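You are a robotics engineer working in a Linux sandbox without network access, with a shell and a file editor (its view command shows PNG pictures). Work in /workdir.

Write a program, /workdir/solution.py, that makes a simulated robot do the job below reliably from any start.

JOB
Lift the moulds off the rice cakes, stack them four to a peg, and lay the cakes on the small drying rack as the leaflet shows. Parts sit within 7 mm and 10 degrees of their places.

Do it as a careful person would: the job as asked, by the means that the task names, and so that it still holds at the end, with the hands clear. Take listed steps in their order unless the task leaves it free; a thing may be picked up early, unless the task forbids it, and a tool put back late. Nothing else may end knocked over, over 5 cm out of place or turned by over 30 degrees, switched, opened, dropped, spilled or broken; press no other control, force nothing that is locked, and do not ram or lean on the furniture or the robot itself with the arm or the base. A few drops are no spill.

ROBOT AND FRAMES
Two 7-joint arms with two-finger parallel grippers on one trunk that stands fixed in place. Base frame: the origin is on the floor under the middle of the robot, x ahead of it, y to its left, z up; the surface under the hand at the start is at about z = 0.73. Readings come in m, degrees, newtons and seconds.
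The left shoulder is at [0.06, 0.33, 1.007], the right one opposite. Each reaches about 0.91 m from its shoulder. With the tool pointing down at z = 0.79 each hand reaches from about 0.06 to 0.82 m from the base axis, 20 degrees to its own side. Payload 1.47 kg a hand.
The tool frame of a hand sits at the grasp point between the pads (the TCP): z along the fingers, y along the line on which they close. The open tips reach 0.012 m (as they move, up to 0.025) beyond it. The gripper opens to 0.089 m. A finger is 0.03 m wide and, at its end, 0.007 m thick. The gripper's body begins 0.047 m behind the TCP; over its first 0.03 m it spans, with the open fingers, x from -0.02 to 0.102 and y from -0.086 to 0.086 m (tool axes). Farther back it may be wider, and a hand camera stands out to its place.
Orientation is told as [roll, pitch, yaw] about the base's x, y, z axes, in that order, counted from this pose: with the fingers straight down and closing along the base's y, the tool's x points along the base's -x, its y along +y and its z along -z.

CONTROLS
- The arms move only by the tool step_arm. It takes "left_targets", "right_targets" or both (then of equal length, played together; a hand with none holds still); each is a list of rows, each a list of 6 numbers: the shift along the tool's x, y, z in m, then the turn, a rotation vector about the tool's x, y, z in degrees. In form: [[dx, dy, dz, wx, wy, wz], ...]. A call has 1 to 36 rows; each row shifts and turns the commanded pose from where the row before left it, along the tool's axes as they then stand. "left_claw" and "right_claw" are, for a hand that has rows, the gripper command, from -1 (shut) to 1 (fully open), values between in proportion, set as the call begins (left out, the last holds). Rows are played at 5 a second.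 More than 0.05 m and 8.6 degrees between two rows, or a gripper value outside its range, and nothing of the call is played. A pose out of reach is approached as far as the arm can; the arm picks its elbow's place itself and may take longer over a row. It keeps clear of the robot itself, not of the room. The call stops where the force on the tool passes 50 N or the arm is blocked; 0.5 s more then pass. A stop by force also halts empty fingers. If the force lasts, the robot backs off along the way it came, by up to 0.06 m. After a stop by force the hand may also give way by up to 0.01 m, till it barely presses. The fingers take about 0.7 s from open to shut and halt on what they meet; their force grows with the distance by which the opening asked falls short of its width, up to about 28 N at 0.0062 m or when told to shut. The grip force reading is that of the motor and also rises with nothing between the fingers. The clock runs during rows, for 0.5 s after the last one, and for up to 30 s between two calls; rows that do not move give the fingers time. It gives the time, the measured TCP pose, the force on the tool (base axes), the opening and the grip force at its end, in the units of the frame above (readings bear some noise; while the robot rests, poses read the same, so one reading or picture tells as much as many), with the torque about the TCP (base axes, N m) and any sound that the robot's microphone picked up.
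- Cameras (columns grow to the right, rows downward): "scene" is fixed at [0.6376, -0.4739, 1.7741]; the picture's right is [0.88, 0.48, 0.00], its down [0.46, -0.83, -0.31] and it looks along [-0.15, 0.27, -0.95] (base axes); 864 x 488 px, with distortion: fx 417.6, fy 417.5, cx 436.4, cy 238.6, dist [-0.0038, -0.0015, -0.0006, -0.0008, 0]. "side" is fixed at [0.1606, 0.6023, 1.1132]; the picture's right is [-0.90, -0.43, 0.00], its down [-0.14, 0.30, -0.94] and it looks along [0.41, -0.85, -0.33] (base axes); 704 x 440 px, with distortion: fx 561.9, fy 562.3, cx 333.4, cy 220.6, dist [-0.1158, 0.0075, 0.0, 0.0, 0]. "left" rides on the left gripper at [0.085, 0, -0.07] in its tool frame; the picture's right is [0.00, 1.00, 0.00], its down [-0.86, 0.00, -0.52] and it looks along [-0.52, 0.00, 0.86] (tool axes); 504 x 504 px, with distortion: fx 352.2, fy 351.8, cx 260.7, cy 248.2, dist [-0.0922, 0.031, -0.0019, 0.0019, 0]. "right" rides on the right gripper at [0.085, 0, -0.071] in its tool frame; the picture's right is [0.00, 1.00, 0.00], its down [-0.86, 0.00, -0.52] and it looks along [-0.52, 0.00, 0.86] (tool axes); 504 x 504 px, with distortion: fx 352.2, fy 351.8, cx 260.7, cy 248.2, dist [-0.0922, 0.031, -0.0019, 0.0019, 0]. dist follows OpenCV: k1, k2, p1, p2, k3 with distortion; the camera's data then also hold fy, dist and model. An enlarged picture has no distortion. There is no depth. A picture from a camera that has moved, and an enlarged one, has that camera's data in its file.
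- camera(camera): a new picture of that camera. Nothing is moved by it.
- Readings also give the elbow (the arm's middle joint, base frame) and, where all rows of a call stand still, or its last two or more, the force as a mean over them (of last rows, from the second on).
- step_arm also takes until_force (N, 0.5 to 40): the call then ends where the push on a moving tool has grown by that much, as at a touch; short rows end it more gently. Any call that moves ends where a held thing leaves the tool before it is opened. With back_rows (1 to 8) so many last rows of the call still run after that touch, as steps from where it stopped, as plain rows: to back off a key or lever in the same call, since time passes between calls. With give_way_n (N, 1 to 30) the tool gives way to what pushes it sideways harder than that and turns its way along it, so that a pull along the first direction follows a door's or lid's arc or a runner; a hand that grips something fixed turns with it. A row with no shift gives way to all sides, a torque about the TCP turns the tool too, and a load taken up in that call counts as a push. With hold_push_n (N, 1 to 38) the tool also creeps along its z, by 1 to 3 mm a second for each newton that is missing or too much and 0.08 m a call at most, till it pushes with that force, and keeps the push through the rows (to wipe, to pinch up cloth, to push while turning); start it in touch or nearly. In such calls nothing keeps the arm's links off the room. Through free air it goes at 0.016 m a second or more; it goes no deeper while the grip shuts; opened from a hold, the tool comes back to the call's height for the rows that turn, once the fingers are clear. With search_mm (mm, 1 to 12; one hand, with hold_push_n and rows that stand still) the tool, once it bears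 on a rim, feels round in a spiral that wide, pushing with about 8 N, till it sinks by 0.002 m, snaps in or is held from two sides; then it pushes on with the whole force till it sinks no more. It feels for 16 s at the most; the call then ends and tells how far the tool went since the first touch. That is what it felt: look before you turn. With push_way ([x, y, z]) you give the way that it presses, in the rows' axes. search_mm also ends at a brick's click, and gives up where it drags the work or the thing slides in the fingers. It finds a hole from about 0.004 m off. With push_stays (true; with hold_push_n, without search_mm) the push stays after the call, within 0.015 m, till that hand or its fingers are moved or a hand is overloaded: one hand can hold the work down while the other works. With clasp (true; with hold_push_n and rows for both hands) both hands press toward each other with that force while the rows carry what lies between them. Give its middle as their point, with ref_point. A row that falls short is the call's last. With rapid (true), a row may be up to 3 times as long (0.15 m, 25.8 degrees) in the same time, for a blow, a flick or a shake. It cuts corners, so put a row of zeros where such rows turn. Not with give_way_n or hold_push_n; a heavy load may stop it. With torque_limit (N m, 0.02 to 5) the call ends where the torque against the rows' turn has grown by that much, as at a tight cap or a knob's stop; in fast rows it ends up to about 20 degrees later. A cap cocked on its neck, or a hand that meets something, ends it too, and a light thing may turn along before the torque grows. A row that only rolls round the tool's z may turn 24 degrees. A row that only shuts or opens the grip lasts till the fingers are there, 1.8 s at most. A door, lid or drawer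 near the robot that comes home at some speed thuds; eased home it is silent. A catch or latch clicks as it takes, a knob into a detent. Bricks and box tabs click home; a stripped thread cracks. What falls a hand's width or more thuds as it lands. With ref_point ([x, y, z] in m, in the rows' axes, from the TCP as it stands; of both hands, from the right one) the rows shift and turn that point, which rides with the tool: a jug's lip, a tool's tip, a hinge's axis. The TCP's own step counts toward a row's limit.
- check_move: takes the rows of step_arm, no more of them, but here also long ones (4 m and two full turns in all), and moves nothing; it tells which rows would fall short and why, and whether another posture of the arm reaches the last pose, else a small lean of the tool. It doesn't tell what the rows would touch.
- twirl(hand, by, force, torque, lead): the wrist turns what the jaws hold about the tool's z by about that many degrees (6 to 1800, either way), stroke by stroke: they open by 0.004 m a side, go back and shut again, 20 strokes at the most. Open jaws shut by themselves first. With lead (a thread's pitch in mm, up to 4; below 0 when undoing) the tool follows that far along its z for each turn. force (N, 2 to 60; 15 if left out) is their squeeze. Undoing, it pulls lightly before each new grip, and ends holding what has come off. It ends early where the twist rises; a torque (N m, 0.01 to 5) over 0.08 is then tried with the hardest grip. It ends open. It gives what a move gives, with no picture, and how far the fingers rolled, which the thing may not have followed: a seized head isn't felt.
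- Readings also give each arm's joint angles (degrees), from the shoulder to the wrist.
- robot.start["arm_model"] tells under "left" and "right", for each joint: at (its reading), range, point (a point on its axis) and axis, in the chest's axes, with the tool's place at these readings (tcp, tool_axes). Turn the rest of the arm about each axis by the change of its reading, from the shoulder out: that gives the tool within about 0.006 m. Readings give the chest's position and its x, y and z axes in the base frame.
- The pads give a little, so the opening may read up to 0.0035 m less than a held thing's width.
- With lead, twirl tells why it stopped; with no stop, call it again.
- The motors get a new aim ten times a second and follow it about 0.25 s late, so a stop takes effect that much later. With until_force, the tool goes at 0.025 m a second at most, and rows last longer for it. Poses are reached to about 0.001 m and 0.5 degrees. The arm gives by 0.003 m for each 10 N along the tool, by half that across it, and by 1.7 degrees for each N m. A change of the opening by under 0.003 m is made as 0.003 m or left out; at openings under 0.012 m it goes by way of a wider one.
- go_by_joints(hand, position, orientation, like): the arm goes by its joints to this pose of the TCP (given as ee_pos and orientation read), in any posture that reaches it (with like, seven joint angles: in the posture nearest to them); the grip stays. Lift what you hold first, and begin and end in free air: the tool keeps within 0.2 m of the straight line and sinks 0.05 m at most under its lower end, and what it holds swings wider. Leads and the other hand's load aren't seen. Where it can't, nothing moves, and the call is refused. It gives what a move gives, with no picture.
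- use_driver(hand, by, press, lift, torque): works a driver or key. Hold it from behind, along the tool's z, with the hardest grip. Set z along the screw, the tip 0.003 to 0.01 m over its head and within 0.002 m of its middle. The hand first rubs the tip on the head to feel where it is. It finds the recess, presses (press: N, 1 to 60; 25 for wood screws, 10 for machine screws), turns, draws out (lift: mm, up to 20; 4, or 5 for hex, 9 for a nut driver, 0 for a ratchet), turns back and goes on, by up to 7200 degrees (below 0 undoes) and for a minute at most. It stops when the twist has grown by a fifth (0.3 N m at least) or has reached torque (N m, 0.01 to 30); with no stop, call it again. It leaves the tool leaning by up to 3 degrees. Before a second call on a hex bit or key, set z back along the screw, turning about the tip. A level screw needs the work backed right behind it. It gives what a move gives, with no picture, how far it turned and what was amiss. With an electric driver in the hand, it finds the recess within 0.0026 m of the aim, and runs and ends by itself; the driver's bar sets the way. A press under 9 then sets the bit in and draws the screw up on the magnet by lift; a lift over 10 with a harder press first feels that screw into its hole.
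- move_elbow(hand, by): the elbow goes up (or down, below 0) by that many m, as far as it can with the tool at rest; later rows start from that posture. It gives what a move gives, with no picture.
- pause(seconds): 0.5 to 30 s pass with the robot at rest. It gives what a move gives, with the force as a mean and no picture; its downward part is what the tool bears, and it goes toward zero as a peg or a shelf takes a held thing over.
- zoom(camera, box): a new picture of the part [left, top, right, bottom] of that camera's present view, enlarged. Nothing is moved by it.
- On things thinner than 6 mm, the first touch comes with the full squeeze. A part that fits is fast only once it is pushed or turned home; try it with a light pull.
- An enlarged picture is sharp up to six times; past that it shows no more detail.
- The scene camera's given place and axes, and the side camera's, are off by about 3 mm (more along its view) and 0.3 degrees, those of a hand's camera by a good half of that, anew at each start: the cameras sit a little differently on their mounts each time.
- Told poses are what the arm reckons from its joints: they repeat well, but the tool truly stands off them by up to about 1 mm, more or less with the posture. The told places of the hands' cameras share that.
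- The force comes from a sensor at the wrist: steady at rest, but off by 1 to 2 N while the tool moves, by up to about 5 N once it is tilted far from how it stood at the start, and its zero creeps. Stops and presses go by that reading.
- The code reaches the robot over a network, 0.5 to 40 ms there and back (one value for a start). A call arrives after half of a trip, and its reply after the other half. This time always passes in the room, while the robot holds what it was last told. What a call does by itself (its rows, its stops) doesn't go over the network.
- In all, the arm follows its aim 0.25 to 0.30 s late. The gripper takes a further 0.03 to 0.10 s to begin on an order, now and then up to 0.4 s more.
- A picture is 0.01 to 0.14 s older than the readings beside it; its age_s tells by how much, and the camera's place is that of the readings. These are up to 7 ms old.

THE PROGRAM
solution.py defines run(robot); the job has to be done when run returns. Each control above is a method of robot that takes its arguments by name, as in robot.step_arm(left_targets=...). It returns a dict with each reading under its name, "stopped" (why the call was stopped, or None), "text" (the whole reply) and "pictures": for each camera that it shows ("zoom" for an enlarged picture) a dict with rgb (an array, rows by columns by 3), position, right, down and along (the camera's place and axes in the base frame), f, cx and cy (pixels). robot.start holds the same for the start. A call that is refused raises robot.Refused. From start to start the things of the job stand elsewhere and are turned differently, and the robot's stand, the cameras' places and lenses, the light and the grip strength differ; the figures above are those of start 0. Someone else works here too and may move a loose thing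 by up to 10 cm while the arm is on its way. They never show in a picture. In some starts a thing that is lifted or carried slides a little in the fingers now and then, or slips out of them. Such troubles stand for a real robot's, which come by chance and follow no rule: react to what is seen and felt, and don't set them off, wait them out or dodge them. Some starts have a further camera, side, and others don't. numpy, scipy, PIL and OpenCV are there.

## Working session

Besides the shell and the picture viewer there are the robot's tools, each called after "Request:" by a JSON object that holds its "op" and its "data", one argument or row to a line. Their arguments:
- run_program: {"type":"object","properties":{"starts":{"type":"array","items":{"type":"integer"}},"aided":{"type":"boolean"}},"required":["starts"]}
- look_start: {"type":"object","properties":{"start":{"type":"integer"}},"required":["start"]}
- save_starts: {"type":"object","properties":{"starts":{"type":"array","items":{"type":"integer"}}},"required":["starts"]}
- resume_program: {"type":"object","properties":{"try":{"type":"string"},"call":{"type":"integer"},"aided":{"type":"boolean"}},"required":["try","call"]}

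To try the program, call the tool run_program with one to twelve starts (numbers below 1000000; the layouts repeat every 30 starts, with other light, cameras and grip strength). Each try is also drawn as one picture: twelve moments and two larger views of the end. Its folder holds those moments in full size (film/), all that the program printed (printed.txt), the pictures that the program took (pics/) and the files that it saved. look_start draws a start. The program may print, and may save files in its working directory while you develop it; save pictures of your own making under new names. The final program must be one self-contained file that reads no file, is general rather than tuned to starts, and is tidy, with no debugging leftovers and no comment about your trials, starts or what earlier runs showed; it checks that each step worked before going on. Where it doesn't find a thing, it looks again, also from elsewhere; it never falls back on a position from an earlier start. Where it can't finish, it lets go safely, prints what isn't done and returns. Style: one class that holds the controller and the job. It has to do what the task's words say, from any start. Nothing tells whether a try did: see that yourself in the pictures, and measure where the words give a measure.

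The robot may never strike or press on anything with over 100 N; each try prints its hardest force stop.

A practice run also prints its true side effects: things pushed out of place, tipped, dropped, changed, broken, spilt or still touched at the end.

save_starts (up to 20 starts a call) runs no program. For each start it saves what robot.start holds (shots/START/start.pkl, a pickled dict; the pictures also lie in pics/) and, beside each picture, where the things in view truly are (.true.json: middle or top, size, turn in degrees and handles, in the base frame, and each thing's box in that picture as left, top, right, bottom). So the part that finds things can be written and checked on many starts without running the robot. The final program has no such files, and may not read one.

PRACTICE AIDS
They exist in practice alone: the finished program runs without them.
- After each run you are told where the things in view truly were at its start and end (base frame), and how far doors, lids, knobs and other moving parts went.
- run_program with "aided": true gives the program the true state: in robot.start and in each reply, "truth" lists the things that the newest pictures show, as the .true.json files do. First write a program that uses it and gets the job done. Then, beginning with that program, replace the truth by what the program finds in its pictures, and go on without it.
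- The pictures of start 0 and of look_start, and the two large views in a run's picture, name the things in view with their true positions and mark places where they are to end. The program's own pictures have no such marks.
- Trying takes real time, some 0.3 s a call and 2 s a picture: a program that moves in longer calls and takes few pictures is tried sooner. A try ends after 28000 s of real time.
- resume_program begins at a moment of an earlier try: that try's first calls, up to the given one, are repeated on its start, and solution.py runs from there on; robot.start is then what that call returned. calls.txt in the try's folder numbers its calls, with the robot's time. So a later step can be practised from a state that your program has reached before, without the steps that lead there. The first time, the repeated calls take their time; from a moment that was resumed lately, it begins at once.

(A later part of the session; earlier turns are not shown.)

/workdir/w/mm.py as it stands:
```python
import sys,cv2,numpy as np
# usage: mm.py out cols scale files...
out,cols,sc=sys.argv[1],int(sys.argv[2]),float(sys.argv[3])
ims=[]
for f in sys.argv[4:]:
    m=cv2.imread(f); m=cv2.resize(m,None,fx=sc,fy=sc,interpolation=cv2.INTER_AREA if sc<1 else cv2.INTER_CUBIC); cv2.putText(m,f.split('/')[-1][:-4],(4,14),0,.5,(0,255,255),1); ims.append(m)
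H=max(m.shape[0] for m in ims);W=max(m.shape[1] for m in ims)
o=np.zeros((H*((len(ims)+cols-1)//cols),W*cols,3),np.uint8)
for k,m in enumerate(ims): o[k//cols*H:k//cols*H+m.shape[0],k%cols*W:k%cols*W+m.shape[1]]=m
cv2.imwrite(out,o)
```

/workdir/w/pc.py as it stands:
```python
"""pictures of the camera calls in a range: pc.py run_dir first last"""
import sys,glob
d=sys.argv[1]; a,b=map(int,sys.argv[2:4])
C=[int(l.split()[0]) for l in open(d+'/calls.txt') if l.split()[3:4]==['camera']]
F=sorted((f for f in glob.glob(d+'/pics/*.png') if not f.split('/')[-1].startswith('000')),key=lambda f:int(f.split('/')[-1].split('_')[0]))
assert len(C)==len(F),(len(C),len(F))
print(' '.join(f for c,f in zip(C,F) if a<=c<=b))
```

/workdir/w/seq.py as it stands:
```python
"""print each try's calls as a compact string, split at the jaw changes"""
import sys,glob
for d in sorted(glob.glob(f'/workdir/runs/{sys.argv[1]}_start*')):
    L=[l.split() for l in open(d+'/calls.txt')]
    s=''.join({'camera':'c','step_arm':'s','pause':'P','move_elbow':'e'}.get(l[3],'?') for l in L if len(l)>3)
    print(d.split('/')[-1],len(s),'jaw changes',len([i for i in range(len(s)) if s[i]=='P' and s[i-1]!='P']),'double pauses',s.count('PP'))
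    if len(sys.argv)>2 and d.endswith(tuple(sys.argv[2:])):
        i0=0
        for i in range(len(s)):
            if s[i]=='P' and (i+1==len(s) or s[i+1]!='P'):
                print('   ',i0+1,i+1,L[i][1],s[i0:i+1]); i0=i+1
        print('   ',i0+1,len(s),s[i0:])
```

View /tmp/a.png

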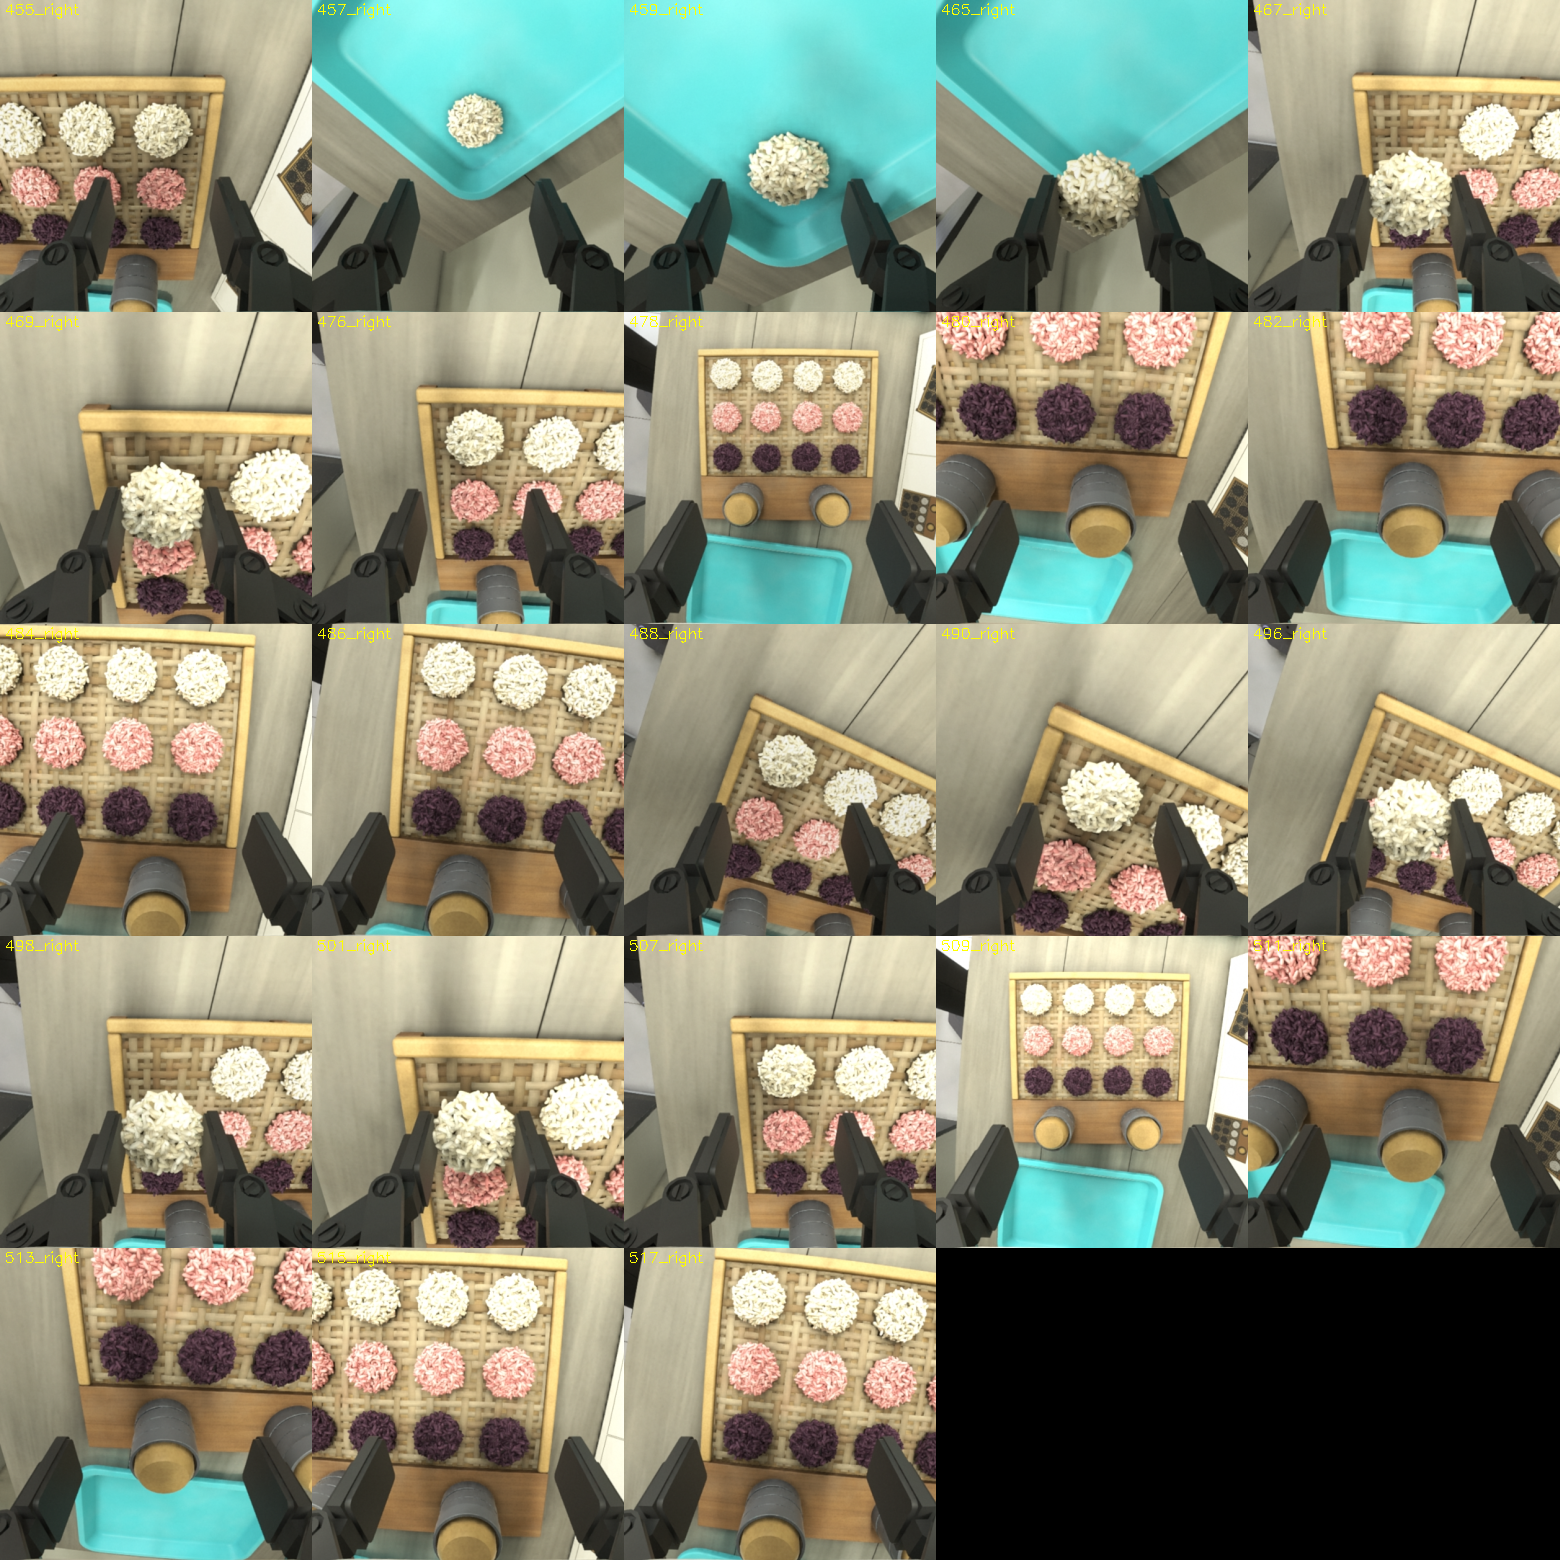

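View /tmp/b.png

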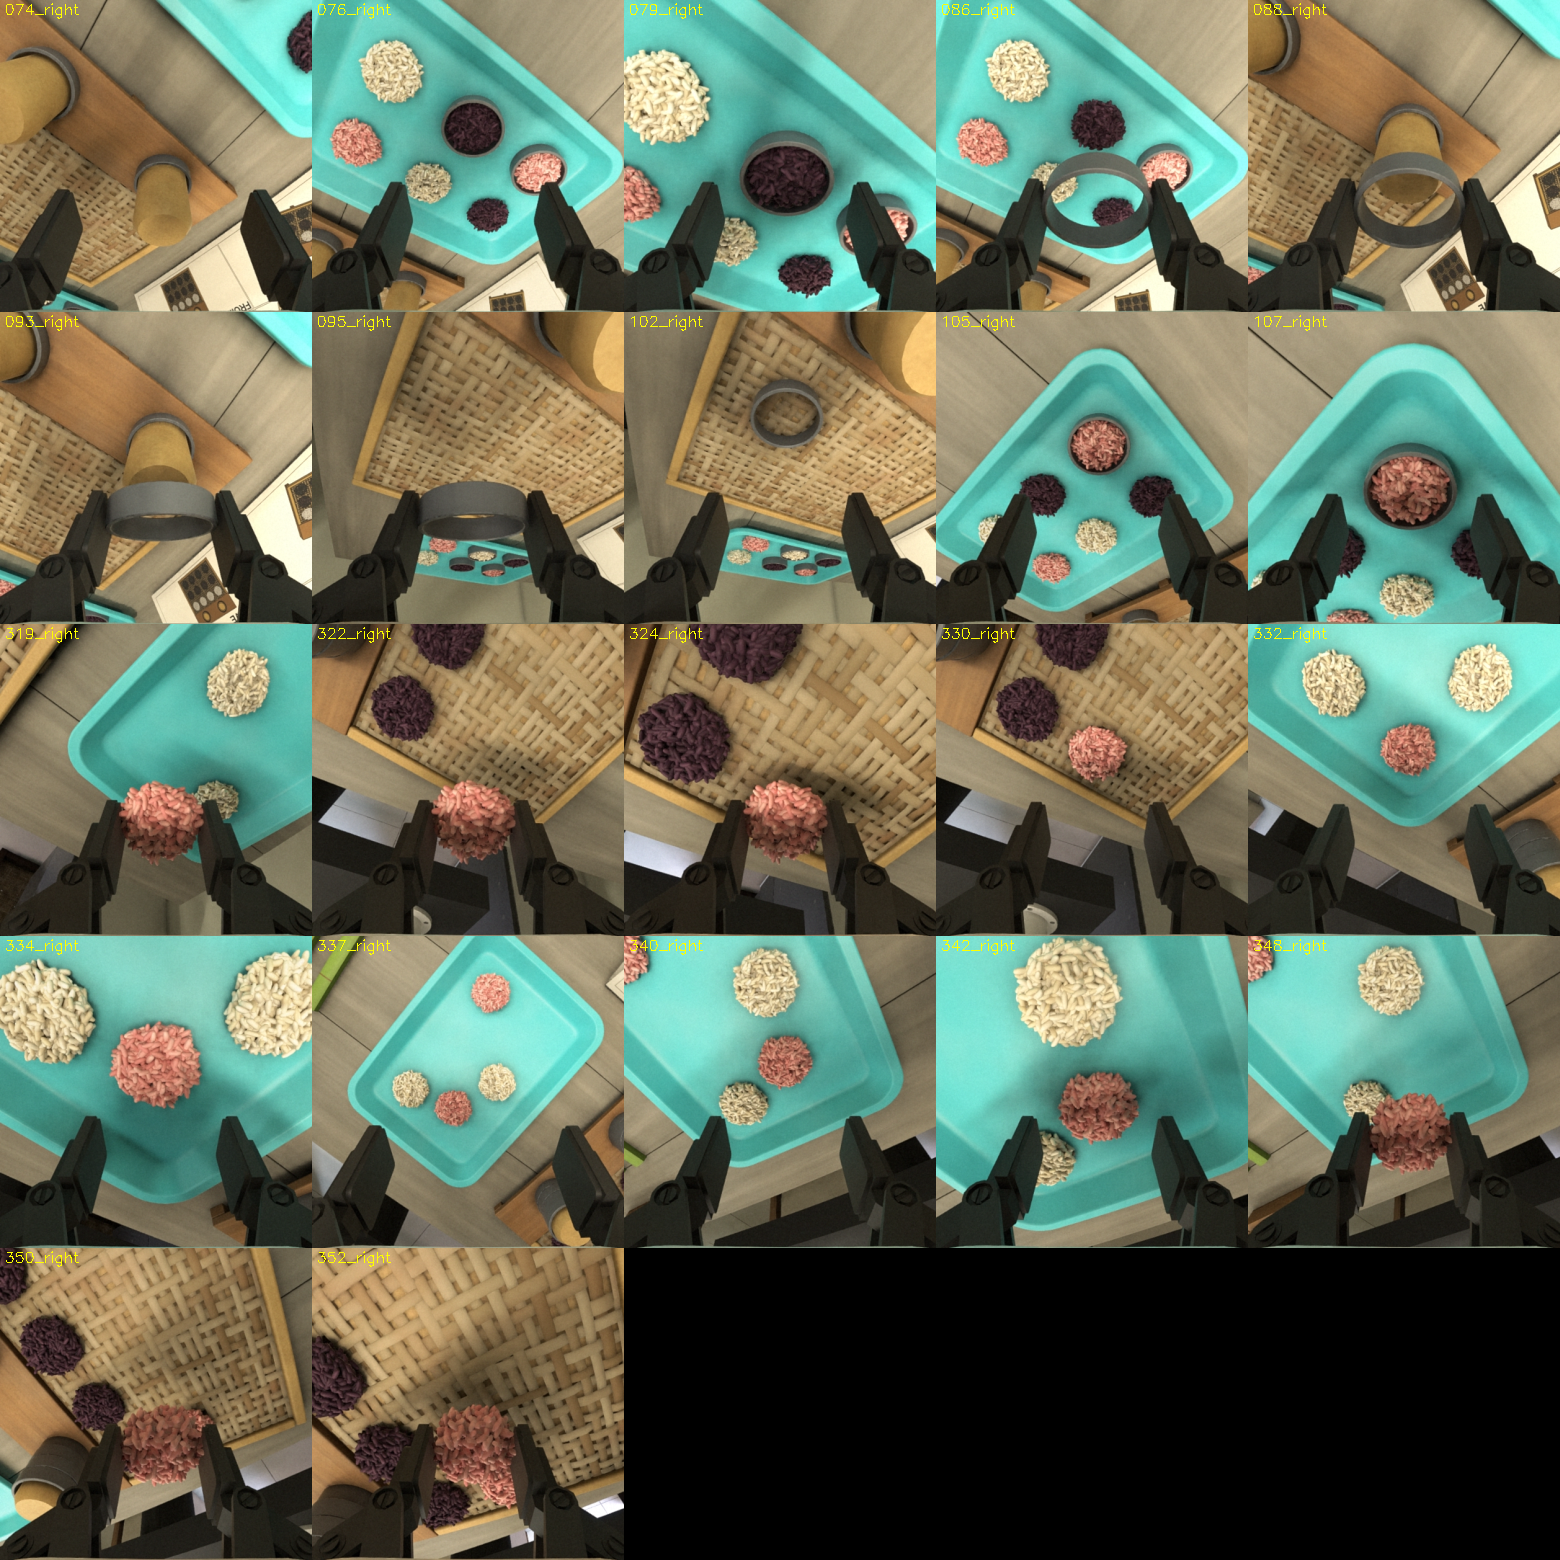

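```bash
cd /workdir; python w/seq.py 026 131 | sed -n '5,52p'; sed -n 60,82p runs/026_start129/calls.txt; python w/mm.py /tmp/a.png 9 0.36 $(python w/pc.py runs/026_start131 160 430 | tr ' ' '\n' | head -90) && python w/mm.py /tmp/b.png 5 0.62 $(python w/pc.py runs/026_start137 206 241) && echo ok
```

```text
026_start131 442 jaw changes 42 double pauses 4
    1 26 60.7 cscscscsescscscescescscssP
    27 34 80.9 sscscssP
    35 44 99.5 sscscscssP
    45 52 120.1 sscscssP
    53 63 141.1 ssscscscssP
    64 71 161.2 sscscssP
    72 81 182.5 sscscscssP
    82 89 201.9 sscscssP
    90 99 219.6 sscscscssP
    100 107 238.3 sscscssP
    108 117 255.7 sscscscssP
    118 125 274.6 sscscssP
    126 135 292.0 sscscscssP
    136 143 310.5 sscscssP
    144 153 328.5 sscscscssP
    154 161 347.3 sscscssP
    162 171 364.0 sscscscssP
    172 181 379.1 sscscscssP
    182 191 396.7 sscscscssP
    192 201 412.4 sscscscssP
    202 211 429.3 sscscscssP
    212 221 444.8 sscscscssP
    222 231 461.8 sscscscssP
    232 241 476.4 sscscscssP
    242 251 494.2 sscscscssP
    252 261 510.1 sscscscssP
    262 271 527.1 sscscscssP
    272 281 542.3 sscscscssP
    282 294 564.8 sscsescscssPP
    295 304 580.3 sscscscssP
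    305 316 605.0 sscsscscssPP
    317 326 620.9 sscscscssP
    327 337 640.0 sscscscssPP
    338 347 656.5 sscscscssP
    348 358 674.6 sscscscssPP
    359 368 690.8 sscscscssP
    369 378 707.5 sscscscssP
    379 388 723.2 sscscscssP
    389 398 739.6 sscscscssP
    399 408 754.0 sscscscssP
    409 418 771.0 sscscscssP
    419 428 786.5 sscscscssP
    429 442 sscscscscscscs
026_start132 420 jaw changes 40 double pauses 1
026_start133 418 jaw changes 40 double pauses 0
026_start134 438 jaw changes 40 double pauses 0
026_start135 422 jaw changes 40 double pauses 0
60 123.9 s camera
61 128.7 s step_arm
62 128.7 s camera
63 131.8 s step_arm
64 133.6 s step_arm
65 134.6 s pause
66 136.3 s step_arm
67 137.9 s step_arm
68 137.9 s camera
69 143.2 s step_arm
70 143.2 s camera
71 150.1 s step_arm
72 151.4 s step_arm
73 152.5 s step_arm
74 152.5 s camera
75 157.8 s step_arm
76 157.8 s camera
77 167.0 s step_arm
78 168.1 s step_arm
79 169.1 s pause
80 170.9 s step_arm
81 172.2 s step_arm
82 172.2 s camera
ok
```

View /tmp/a.png

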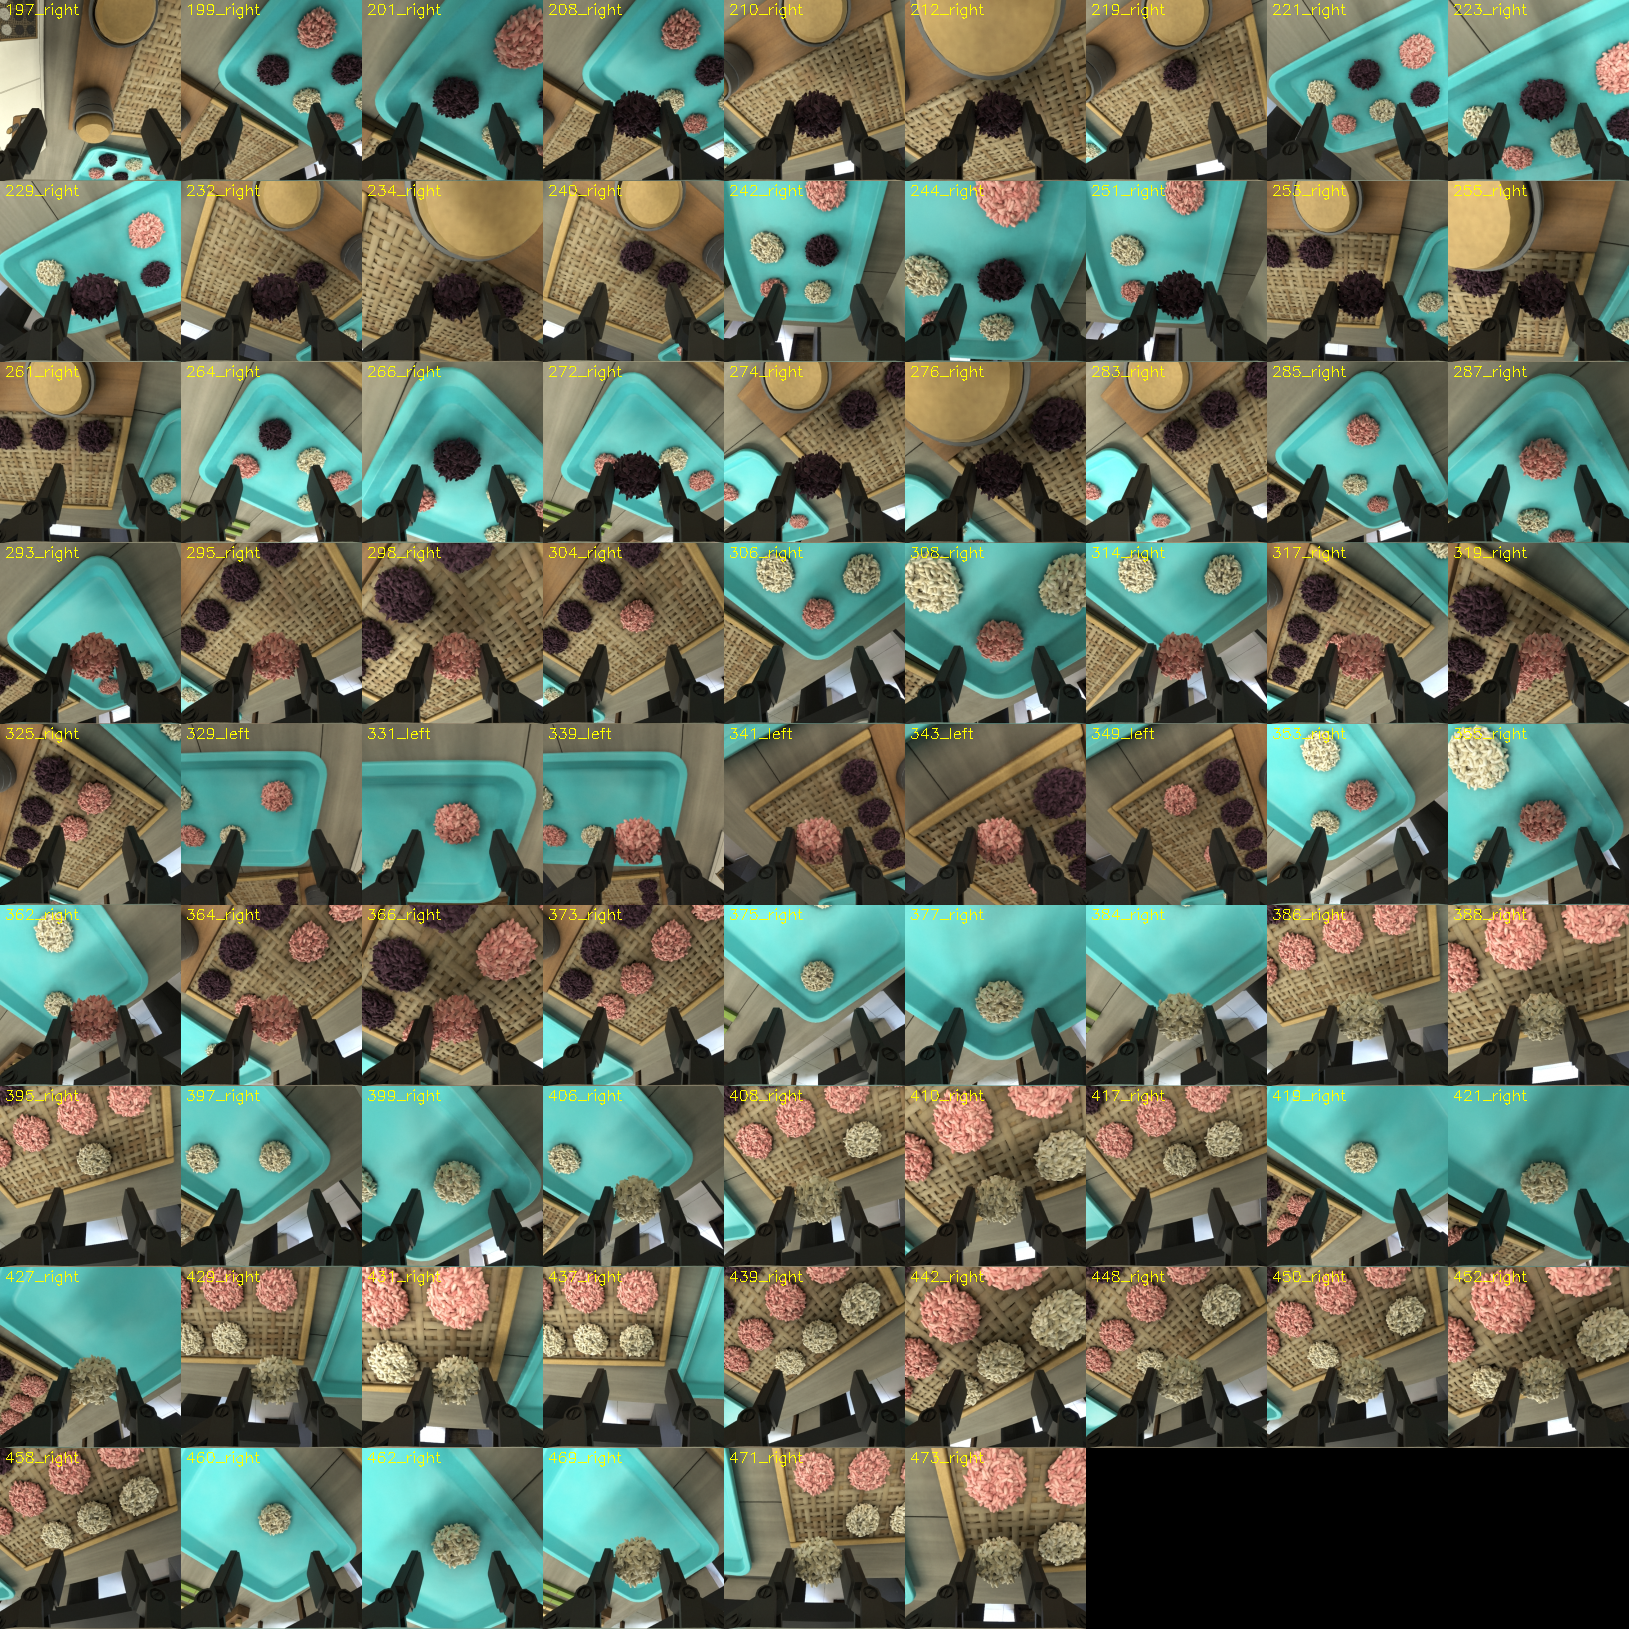

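View /tmp/b.png

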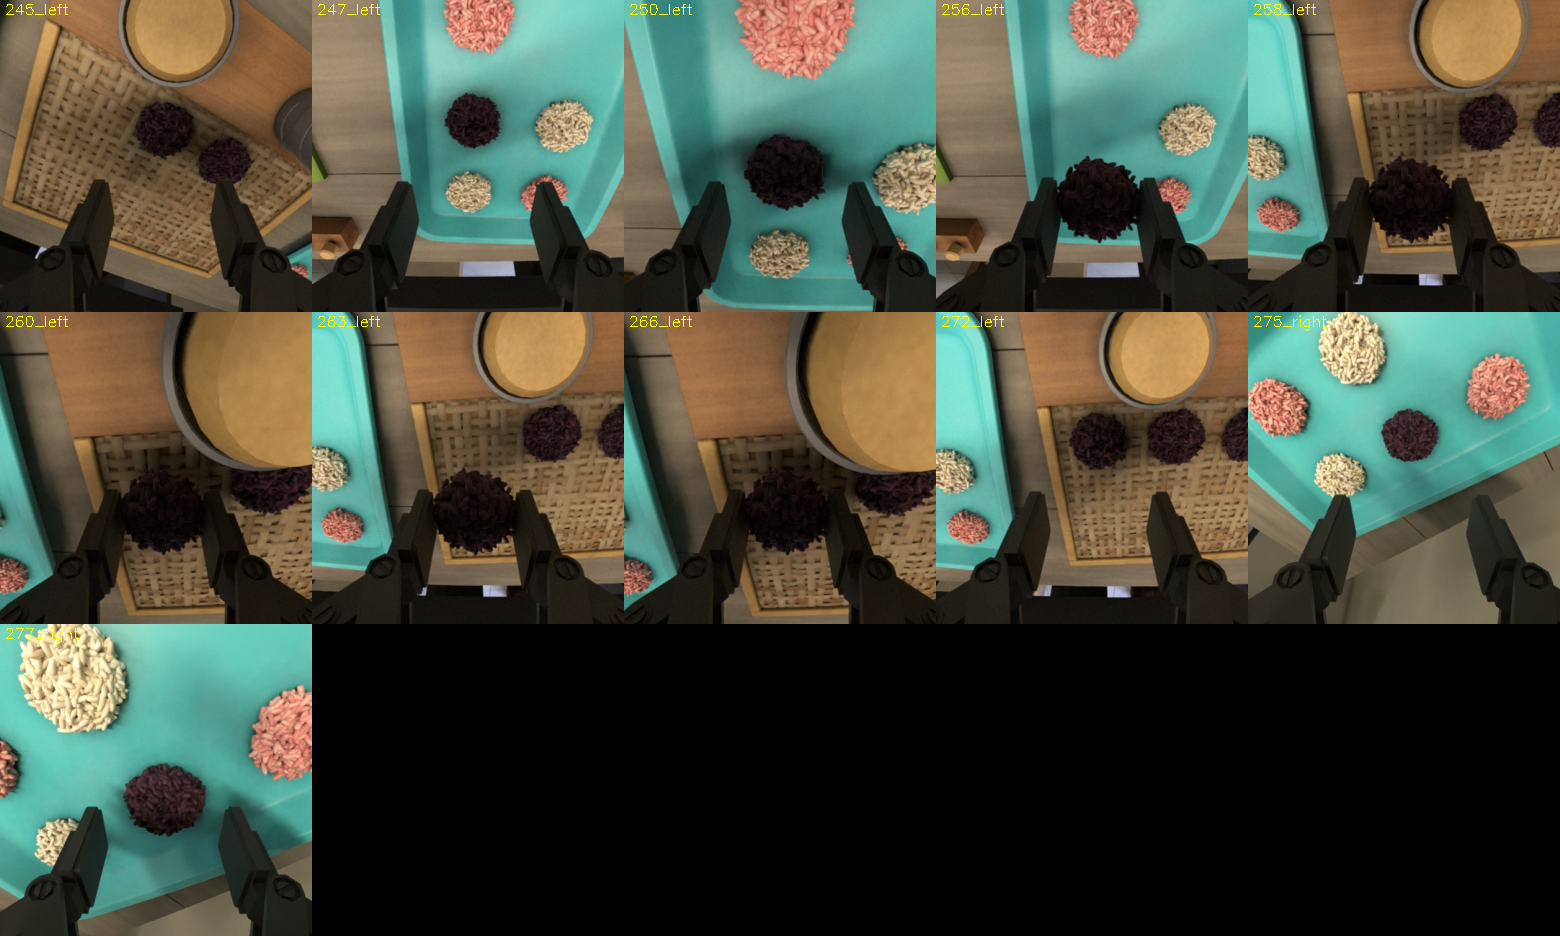

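```bash
cd /workdir; ls w | tr '\n' ' '; sed -n 305,640p solution.py
```

```text
a.png acc.py b.png bench.pkl c.png chk.py col.py data.py dbg.py dims.py e020.txt ends.py exp_grip.py exp_grip2.py fake.py fallen.pkl geo.py held.pkl job.py job_v1.py job_v2.py job_v3.py job_v4.py job_v5.py job_v6.py job_v7.py layouts.py leaf.png leaf_c.png leaf_s.png leafgeo.py m0.png m1.png m2.png m3.png m4.png mk.sh mm.py mont.py off.py pc.py proto.py res.pkl rings.pkl see.py seq.py stitch.py sum.sh t1.py t2.py t3.py t4.py t5.py t6.py t7.py t8.py t9.py u1.py u10.py u11.py u12.py u13.py u14.py u15.py u16.py u17.py u18.py u19.py u2.py u20.py u21.py u22.py u23.py u24.py u25.py u26.py u27.py u28.py u29.py u3.py u30.py u31.py u32.py u33.py u34.py u35.py u36.py u37.py u38.py u39.py u4.py u40.py u41.py u5.py u6.py u7.py u8.py u9.py v1.py v2.py v3.py v4.py xlib.py     def clearance(self, poses, opening, spot):
        """Least gap from the hand to the trays, the rack and the parts around a spot."""
        points = self.carried(poses, self.hand_points(opening))
        height = points[..., 2] - self.TABLE
        local = self.to_local(self.rack, points)
        frame = np.maximum(self.outside(local, self.RACK_HALF), -self.outside(local - self.MAT_MIDDLE, self.MAT_HALF))
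        gaps = [np.maximum(height - self.RACK_TOP, frame)] if spot.base < self.RACK_TOP else []
        wall = 0.009 + 0.019 * self.ramp(height, self.TRAY_RIM, self.TRAY_FLOOR)
        for tray in self.trays:
            edge = self.outside(self.to_local(tray, points), self.TRAY_HALF, self.TRAY_CORNER)
            gaps.append(np.maximum(height - self.TRAY_RIM, np.maximum(edge, -edge - wall)))
        posts = [(peg, self.MOULD.radius, self.PEG_TOP) for peg in self.to_base(self.rack, self.PEGS)]
        posts += [(part.place, part.shape.radius, part.base + part.shape.height + 0.02 * np.linalg.norm(part.slope))
                  for part in self.parts]
        for middle, radius, top in posts:
            if 0.012 < self.apart(middle, spot.place) < 0.17:
                gaps.append(np.maximum(height - top, self.apart(points, middle) - radius))
        return np.min(gaps, axis=(0, -1))

    def headroom(self, poses):
        """Least gap from the hand to the wall and to the leaflet, which leans behind the work."""
        points = self.carried(poses, self.hand_points(self.MOULD.wide))
        lean = 0.45 * (points[..., 2] - self.TABLE)
        aside, behind = [], []
        for frame, half in self.borders:
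            ahead = np.array([np.cos(frame[2]), -np.sin(frame[2])])
            axis = np.argmax(np.abs(ahead))
            local = self.to_local(frame, points)
            aside.append(np.abs(local[..., 1 - axis]) - half[1 - axis])
            behind.append(half[axis] + lean - local[..., axis] * np.sign(ahead[axis]))
        leaflet = np.take_along_axis(np.array(behind), np.argmin(aside, 0)[None], 0)[0]
        return np.minimum(leaflet, points[..., 1] - self.wall).min(-1)

    def strain(self, arm, poses):
        """Cost of poses near the edges of the room or the ends of the arm's range.

        A wrist close to the shoulder would swing the elbow back into the furniture.
        """
        high = self.raised(poses)
        down = self.tool_axes(high[..., 3], high[..., 4])[..., 2]
        wrist = high[..., :3] - arm.hand_length * down - arm.shoulder
        along = (wrist * down).sum(-1)
        across = np.linalg.norm(wrist - along[..., None] * down, axis=-1) - arm.wrist_offset
        slack = arm.stretch - np.hypot(along, across)
        turn = np.abs(poses[..., 3] - self.bearing(arm, poses) - 180)
        cost = (5 * self.ramp(slack, 0.04, 0.005) ** 2 + 3 * self.ramp(turn, 120, 150) ** 2
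                + 5 * self.ramp(np.linalg.norm(wrist[..., :2], axis=-1), 0.3, 0.15) ** 2
                + 5 * np.maximum(1 - self.headroom(poses) / 0.02, 0) ** 2)
        return np.where((slack > 0.005) & (wrist[..., 0] > 0.18), cost, np.inf)

    # ------------------------------------------------------------------ planning

    def grip_offsets(self, shape, shallower=0.0):
        """A part's middle in the tool's frame, by tilt, with the fingertips just above its support."""
        lean, tip = np.radians(self.TILTS), self.tip(shape.held)
        below = shallower + shape.tip_gap + tip * np.cos(lean) + 0.015 * np.abs(np.sin(lean)) - shape.height / 2
        way = np.stack([-(tip - 0.006) * np.sin(lean), 0 * lean, -below], -1)
        return (way[:, None] @ self.tool_axes(0, self.TILTS))[:, 0]

    def stances(self, arm, spot, shape, opening, tilts, offsets):
        """Poses that hold a part at a spot, by tilt and yaw, with their costs."""
        middle = self.middle(spot, shape)
        poses = self.tool_poses(middle, offsets[:, None], self.bearing(arm, middle) + self.YAWS, tilts[:, None])
        cost = self.strain(arm, poses) + (shape.tilt_cost * (tilts / 16) ** 2)[:, None]
        if np.isfinite(cost).any():
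            room = self.clearance(poses, opening, spot)
            cost += np.where(room > 0, 20 * self.ramp(room, 0.006, 0) ** 2, np.inf)
        return poses, cost

    def spot(self, slot):
        return Record(place=self.to_base(self.rack, slot.local), base=slot.base)

    def occupant(self, slot):
        tolerance = np.interp(slot.tries, (1, 2, 3), self.TOLERANCES)
        return next((part for part in self.parts
                     if part.kind == slot.kind and self.apart(part.place, self.spot(slot).place) < tolerance), None)

    def open_slots(self, kind):
        return [slot for slot in self.slots if slot.kind == kind
                and (slot.level >= self.stacks[slot.peg] if kind == "mould" else not self.occupant(slot))]

    def loose_parts(self, kind):
        placed = [self.occupant(slot) for slot in self.slots if slot.kind == kind != "mould"]
        return [part for part in self.parts if part.kind == kind and not any(part is other for other in placed)]

    def missing(self, kind):
        return max(len(self.open_slots(kind)) - len(self.loose_parts(kind)), 0)

    def sought(self, kind):
        """Whether a part of a kind has gone missing, and so may have fallen anywhere."""
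        return self.working and not self.held and self.missing(kind) > self.written_off.get(kind, 0)

    def in_the_way(self, place, shape, ignored=None):
        return [part for part in self.parts if part is not ignored
                and self.apart(part.place, place) < part.shape.radius + shape.radius]

    def blocked(self, spot, shape, ignored=None):
        return spot.base <= self.RACK_TOP and self.in_the_way(spot.place, shape, ignored)

    def covered(self, part):
        """Whether another part lies on this one."""
        return any(other.askew and other.base > part.base + 0.003
                   for other in self.in_the_way(part.place, part.shape, part))

    def failures(self, part):
        return [pose for pose in self.failed_picks if self.apart(pose, part.place) < 0.02]

    def pick_stances(self, arm, part, offsets):
        """Stances that take a part across its slope, preferring those near the arm's pose that have not failed."""
        poses, cost = self.stances(arm, part, part.shape, part.shape.wide, self.TILTS, offsets)
        cost += 400 * (self.tool_axes(poses[0, :, 3], 0)[:, :2, 1] @ part.slope) ** 2
        for pose in self.failures(part):
            cost += 8 * (np.abs((poses[..., 3] - pose[3] + 90) % 180 - 90) < 20)
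        moulds = [other for other in self.in_the_way(part.place, part.shape) if other.kind == "mould"]
        in_mould = moulds and part.kind != "mould" and not part.askew
        if len(self.failures(part)) >= self.MAX_FAILED_PICKS or in_mould or self.covered(part):
            cost += np.inf
        return poses, cost + np.abs(poses[..., 3] - arm.pose[3]) / 120 + (arm.name != self.active)

    def route(self, arm, part, picks, slot, puts):
        """The cheapest pair of stances with the same tilt."""
        (pick_poses, pick_cost), (put_poses, put_cost) = picks, puts
        cost = pick_cost[:, :, None] + put_cost[:, None]
        cost += np.abs(pick_poses[:, :, None, 3] - put_poses[:, None, :, 3]) / 60
        if slot and (part.askew or self.blocked(self.spot(slot), part.shape, part)):
            cost += np.inf
        best = np.unravel_index(cost.argmin(), cost.shape)
        pose = pick_poses[best[:2]]
        offset = (self.middle(part, part.shape) - pose[:3]) @ self.tool_axes(*pose[3:])
        return Record(arm=arm, part=part, slot=slot, pose=pose, offset=offset, cost=cost[best])

    def plan(self, kind):
        """Pair the loose parts of a kind with its open slots; return the transfer to do first."""
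        shape, parts, slots = self.shape(kind), self.loose_parts(kind), self.open_slots(kind)
        offsets = self.grip_offsets(shape)
        routes = np.empty((len(self.arms), len(parts), len(slots)), object)
        for arm, table in zip(self.arms, routes):
            puts = [self.stances(arm, self.spot(slot), shape, shape.loose, self.TILTS, offsets) for slot in slots]
            for part, row in zip(parts, table):
                picks = self.pick_stances(arm, part, offsets)
                row[:] = [self.route(arm, part, picks, slot, put) for slot, put in zip(slots, puts)]
        cost = np.minimum(np.vectorize(lambda route: route.cost)(routes), 1000)
        pairs = [routes[cost[:, i, j].argmin(), i, j] for i, j in zip(*linear_sum_assignment(cost.min(0)))]
        return min((route for route in pairs if np.isfinite(route.cost)), default=None,
                   key=lambda route: (route.slot.base, not self.on_rack(route.part.place), route.cost))

    def plan_clearing(self, kind):
        """A transfer to a free spot, for a part that lies askew, is in the way or cannot go straight to its slot."""
        wanted = self.loose_parts(kind) + [self.spot(slot) for slot in self.open_slots(kind)]
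        routes = []
        for part in (part for other in self.KINDS for part in self.loose_parts(other)):
            gap = min(self.apart(part.place, spot.place) for spot in wanted if spot is not part)
            if gap < 0.07 or part.kind == kind:
                for arm, shallower in product(self.arms, self.SHALLOWER_GRIPS):
                    picks = self.pick_stances(arm, part, self.grip_offsets(part.shape, shallower))
                    routes.append(self.route(arm, part, picks, None, picks))
                    routes[-1].cost += 2000 * shallower + (0 if part.askew else 1000 * min(gap, 0.07))
        return min((route for route in routes if np.isfinite(route.cost)), default=None, key=lambda route: route.cost)

    # ------------------------------------------------------------------ pictures

    def view(self, camera, picture):
        """A picture as brightness and two colour differences that are zero on the table."""
        red, green, blue = cv2.split(np.log(self.blur(picture["rgb"].astype(np.float32), 0.6) + 8))
        warm, purple = self.casts.get(camera, self.TABLE_CAST)
        colours = np.dstack([(red + green + blue) / 3, red - blue - warm, red + blue - 2 * green - purple])
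        light, warm, purple = cv2.split(colours)
        return Record(camera=camera, position=np.array(picture["position"]),
                      axes=np.array([picture[way] for way in ("right", "down", "along")]),
                      focal=np.array([picture["f"], picture.get("fy", picture["f"])]),
                      centre=np.array([picture["cx"], picture["cy"]]), lens=picture.get("dist", np.zeros(5)),
                      colours=colours, light=light, warm=warm, purple=purple, free=np.ones_like(light))

    def look(self, arm):
        """A view from a hand's camera, without the pixels that show the hand."""
        reply = self.robot.camera(camera=arm.name)
        self.reading = {**self.reading, **reply}
        view = self.view(arm.name, reply["pictures"][arm.name])
        view.tcp, view.tool = self.measured(arm)
        self.remount(view, arm.mount)
        half = self.read(arm, "grip_width") / 2
        link = [(x, y, z) for x in (-0.017, 0.017)
                for y, z in ((half, -0.012), (half + 0.025, -0.012), (0.09, -self.PALM), (0.02, -self.PALM))]
        for points in (self.finger_points(2 * half), np.array(link)):
            for side in (-1, 1):
                self.hide(view, view.tcp + points * [1, side, 1] @ view.tool.T)
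        view.free[-28:] = 0
        return view

    @staticmethod
    def remount(view, mount):
        """Correct a view by a shift and a turn of its camera, given in the camera's axes."""
        view.position = view.position + mount[:3] @ view.axes
        view.axes = Rotation.from_rotvec(mount[3:] @ view.axes).apply(view.axes)

    @staticmethod
    def sight_ways(view, point):
        """The ways in which a point moves along x and y, and upward along its line of sight."""
        ray = point - view.position
        return np.vstack([np.eye(3)[:2], ray / ray[2]])

    def rims_in(self, view):
        """The moulds on a tray's floor: their places, how high they seem by their size, and how both
        would change with the camera's shift and turn."""
        for guess in self.blobs(view, self.tints(view)["mould"], self.MOULD.bands):
            middle = self.at_height(guess, self.TRAY_FLOOR + self.MOULD.height / 2)
            ray, ways = middle - view.position, self.sight_ways(view, middle)
            shift, fit = self.fit_edges(
                lambda tries, gap: self.mould_edges(view, middle + tries @ ways, np.eye(3), gap),
                np.zeros(3), (0.002, 0.002, 0.007))
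            if fit > 1.8:
                motion = np.linalg.solve(ways.T, np.vstack([view.axes, np.cross(view.axes, ray)]).T)
                yield Record(place=guess + shift[:2], height=shift[2], drift=motion[:2], rise=motion[2])

    def calibrate(self, views):
        """The camera's shift and turn that make its views agree on the moulds' places and size."""
        rims = [rim for view in views for rim in self.rims_in(view)]
        pairs = [pair for pair in combinations(rims, 2) if self.apart(pair[0].place, pair[1].place) < 0.02]

        def misses(mount):
            return np.hstack([0.5 * mount / self.MOUNT_SPREAD,
                              *(400 * (rim.height + rim.rise @ mount) for rim in rims),
                              *(1000 * (a.place - b.place + (a.drift - b.drift) @ mount) for a, b in pairs)])

        return least_squares(misses, np.zeros(6), loss="soft_l1").x

    def look_over(self, place, height, tilt=24.0, aside=0.0, turn=0.0, only=None):
        """Look with a hand's camera from a height over a place, or from so far aside of it."""
        choices = []
        for arm in [self.held.arm] if self.held else [only] if only else self.arms:
            yaws = self.bearing(arm, place) + self.YAWS
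            inward = (arm.shoulder[:2] - place) / self.apart(arm.shoulder, place)
            for short in (0.0, 0.04, 0.08, -0.04, -0.08):
                eyes = place + aside * self.tool_axes(yaws, 0)[:, :2, 0] + short * inward
                poses = self.tool_poses(self.at_height(eyes, height), self.CAMERA, yaws, tilt)
                cost = self.strain(arm, poses) + np.abs(np.abs(yaws - arm.pose[3]) - turn) / 60
                cost += 150 * abs(short) + 2 * (arm.name != self.active)
                choices.append((cost.min(), arm, poses[cost.argmin()]))
        cost, arm, pose = min(choices, key=lambda choice: choice[0])
        if cost > 40:
            return None
        self.travel(arm, pose, None if self.held else self.FULL_OPENING)
        view = self.look(arm)
        self.hide_held(view)
        return view

    @staticmethod
    def project(view, points):
        seen = (points - view.position) @ view.axes.T
        flat = np.clip(seen[..., :2] / np.maximum(seen[..., 2:], 1e-3), -1.3, 1.3)
        spread = (flat ** 2).sum(-1, keepdims=True)
        k1, k2, p1, p2 = view.lens[:4]
        skew = np.array([p2, p1])
        bent = flat * (1 + k1 * spread + k2 * spread ** 2 + 2 * (flat @ skew)[..., None]) + skew * spread
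        return view.centre + view.focal * bent

    def sample(self, view, image, points):
        pixels = self.project(view, points).astype(np.float32)
        values = cv2.remap(image, pixels.reshape(-1, *pixels.shape[-2:]), None, cv2.INTER_LINEAR)
        return values.reshape(pixels.shape[:-1] + image.shape[2:])

    def hide(self, view, points, border=7):
        hull = cv2.convexHull(self.project(view, points).astype(np.int32))
        cv2.fillConvexPoly(view.free, hull, 0)
        cv2.polylines(view.free, [hull], True, 0, border)

    def hide_post(self, view, place, radius, low, high):
        self.hide(view, np.vstack([self.at_height(place + radius * self.CIRCLE, height) for height in (low, high)]))

    @staticmethod
    def held_axes(view, leans):
        """The axes of a carried part, by its tilt and its roll between the fingers."""
        return Rotation.from_euler("yx", leans, degrees=True).as_matrix() * [-1, 1, -1] @ view.tool.T

    def hide_held(self, view):
        """Leave out the carried part, but not what shows through a mould."""
        if not self.held:
            return
        middle, shape = view.tcp + view.tool @ self.held.offset, self.held.shape
        axes = self.held_axes(view, (self.held.tilt, self.held.roll))
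        spokes, up = self.CIRCLE @ axes[:2], axes[2] * shape.height / 2
        hollow = self.held.kind == "mould"
        radii = (shape.radius - self.MOULD_WALL, shape.radius) if hollow else (0, shape.radius + 0.005)
        for pair in zip(spokes, np.roll(spokes, 1, 0)):
            corners = [middle + radius * spoke + end for radius in radii for spoke in pair for end in (up, -up)]
            self.hide(view, np.array(corners), 3)

    @staticmethod
    def blur(image, sigma):
        return cv2.GaussianBlur(image, (0, 0), sigma)

    def best_fit(self, score, guess, spread, rounds=5):
        """Maximise a score by ever narrower samples around the best values so far."""
        guess, spread = np.array(guess, float), np.array(spread, float)
        for _ in range(rounds):
            tries = guess + spread * self.SCATTER[:30 * len(guess) ** 2, :len(guess)]
            best = tries[np.argsort(score(tries))[-10:]]
            guess, spread = best.mean(0), best.std(0) + 0.25 * spread
        return guess

    def edge_strength(self, view, points, across):
        """How clearly the picture shows edges, on average, along a line of points."""
        step = self.sample(view, view.colours, points + across) - self.sample(view, view.colours, points - across)
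        seen = self.sample(view, view.free, points + across) * self.sample(view, view.free, points - across)
        return (np.tanh(np.linalg.norm(step, axis=-1) / 0.3) * seen).mean(-1)

    def fit_edges(self, strength, guess, spread):
        """Fit values to edges, first roughly, then sharply; return them with the edges' strength."""
        rough = self.best_fit(lambda tries: strength(tries, 0.001), guess, spread)
        sharp = self.best_fit(lambda tries: strength(tries, 0.0005), rough, np.divide(spread, 4), 3)
        return sharp, strength(sharp[None], 0.0005)[0]

    def match(self, image, pattern, frame, turns, step):
        """Find a centred pattern in a plan centred on a frame; return its frame and correlation."""
        size = np.array(pattern.shape[::-1])
        best = None
        for turn in turns:
            turned = cv2.warpAffine(pattern, cv2.getRotationMatrix2D((size - 1) / 2, -turn, 1), size)
            _, peak, _, corner = cv2.minMaxLoc(cv2.matchTemplate(image, turned, cv2.TM_CCORR))
            if best is None or peak > best[0]:
                best = peak, np.array(corner), turn, turned
        peak, corner, turn, turned = best
        under = image[corner[1]:corner[1] + size[1], corner[0]:corner[0] + size[0]]
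        energy = (under[turned != 0] ** 2).sum() * (turned[under != 0] ** 2).sum()
        shift = (corner + (size - image.shape[::-1]) / 2) * step
        return np.r_[self.to_base(frame, shift), frame[2] + np.radians(turn)], peak / np.sqrt(energy + 1e-6)

    # ------------------------------------------------------------------ trays and rack

    def locate(self, view, tint, model, height, frame, reach, turns, step):
        """Find the frame at which the edges of a model fit those of a tint."""
        pattern = model(self.grid((0.23, 0.23), step)).astype(np.float32)
        pattern -= self.blur(pattern, 0.008 / step)
        points = self.at_height(self.to_base(frame, self.grid(reach + np.full(2, 0.23), step)), height)
        seen = self.sample(view, view.free, points)
        plan = self.sample(view, tint, points)
```

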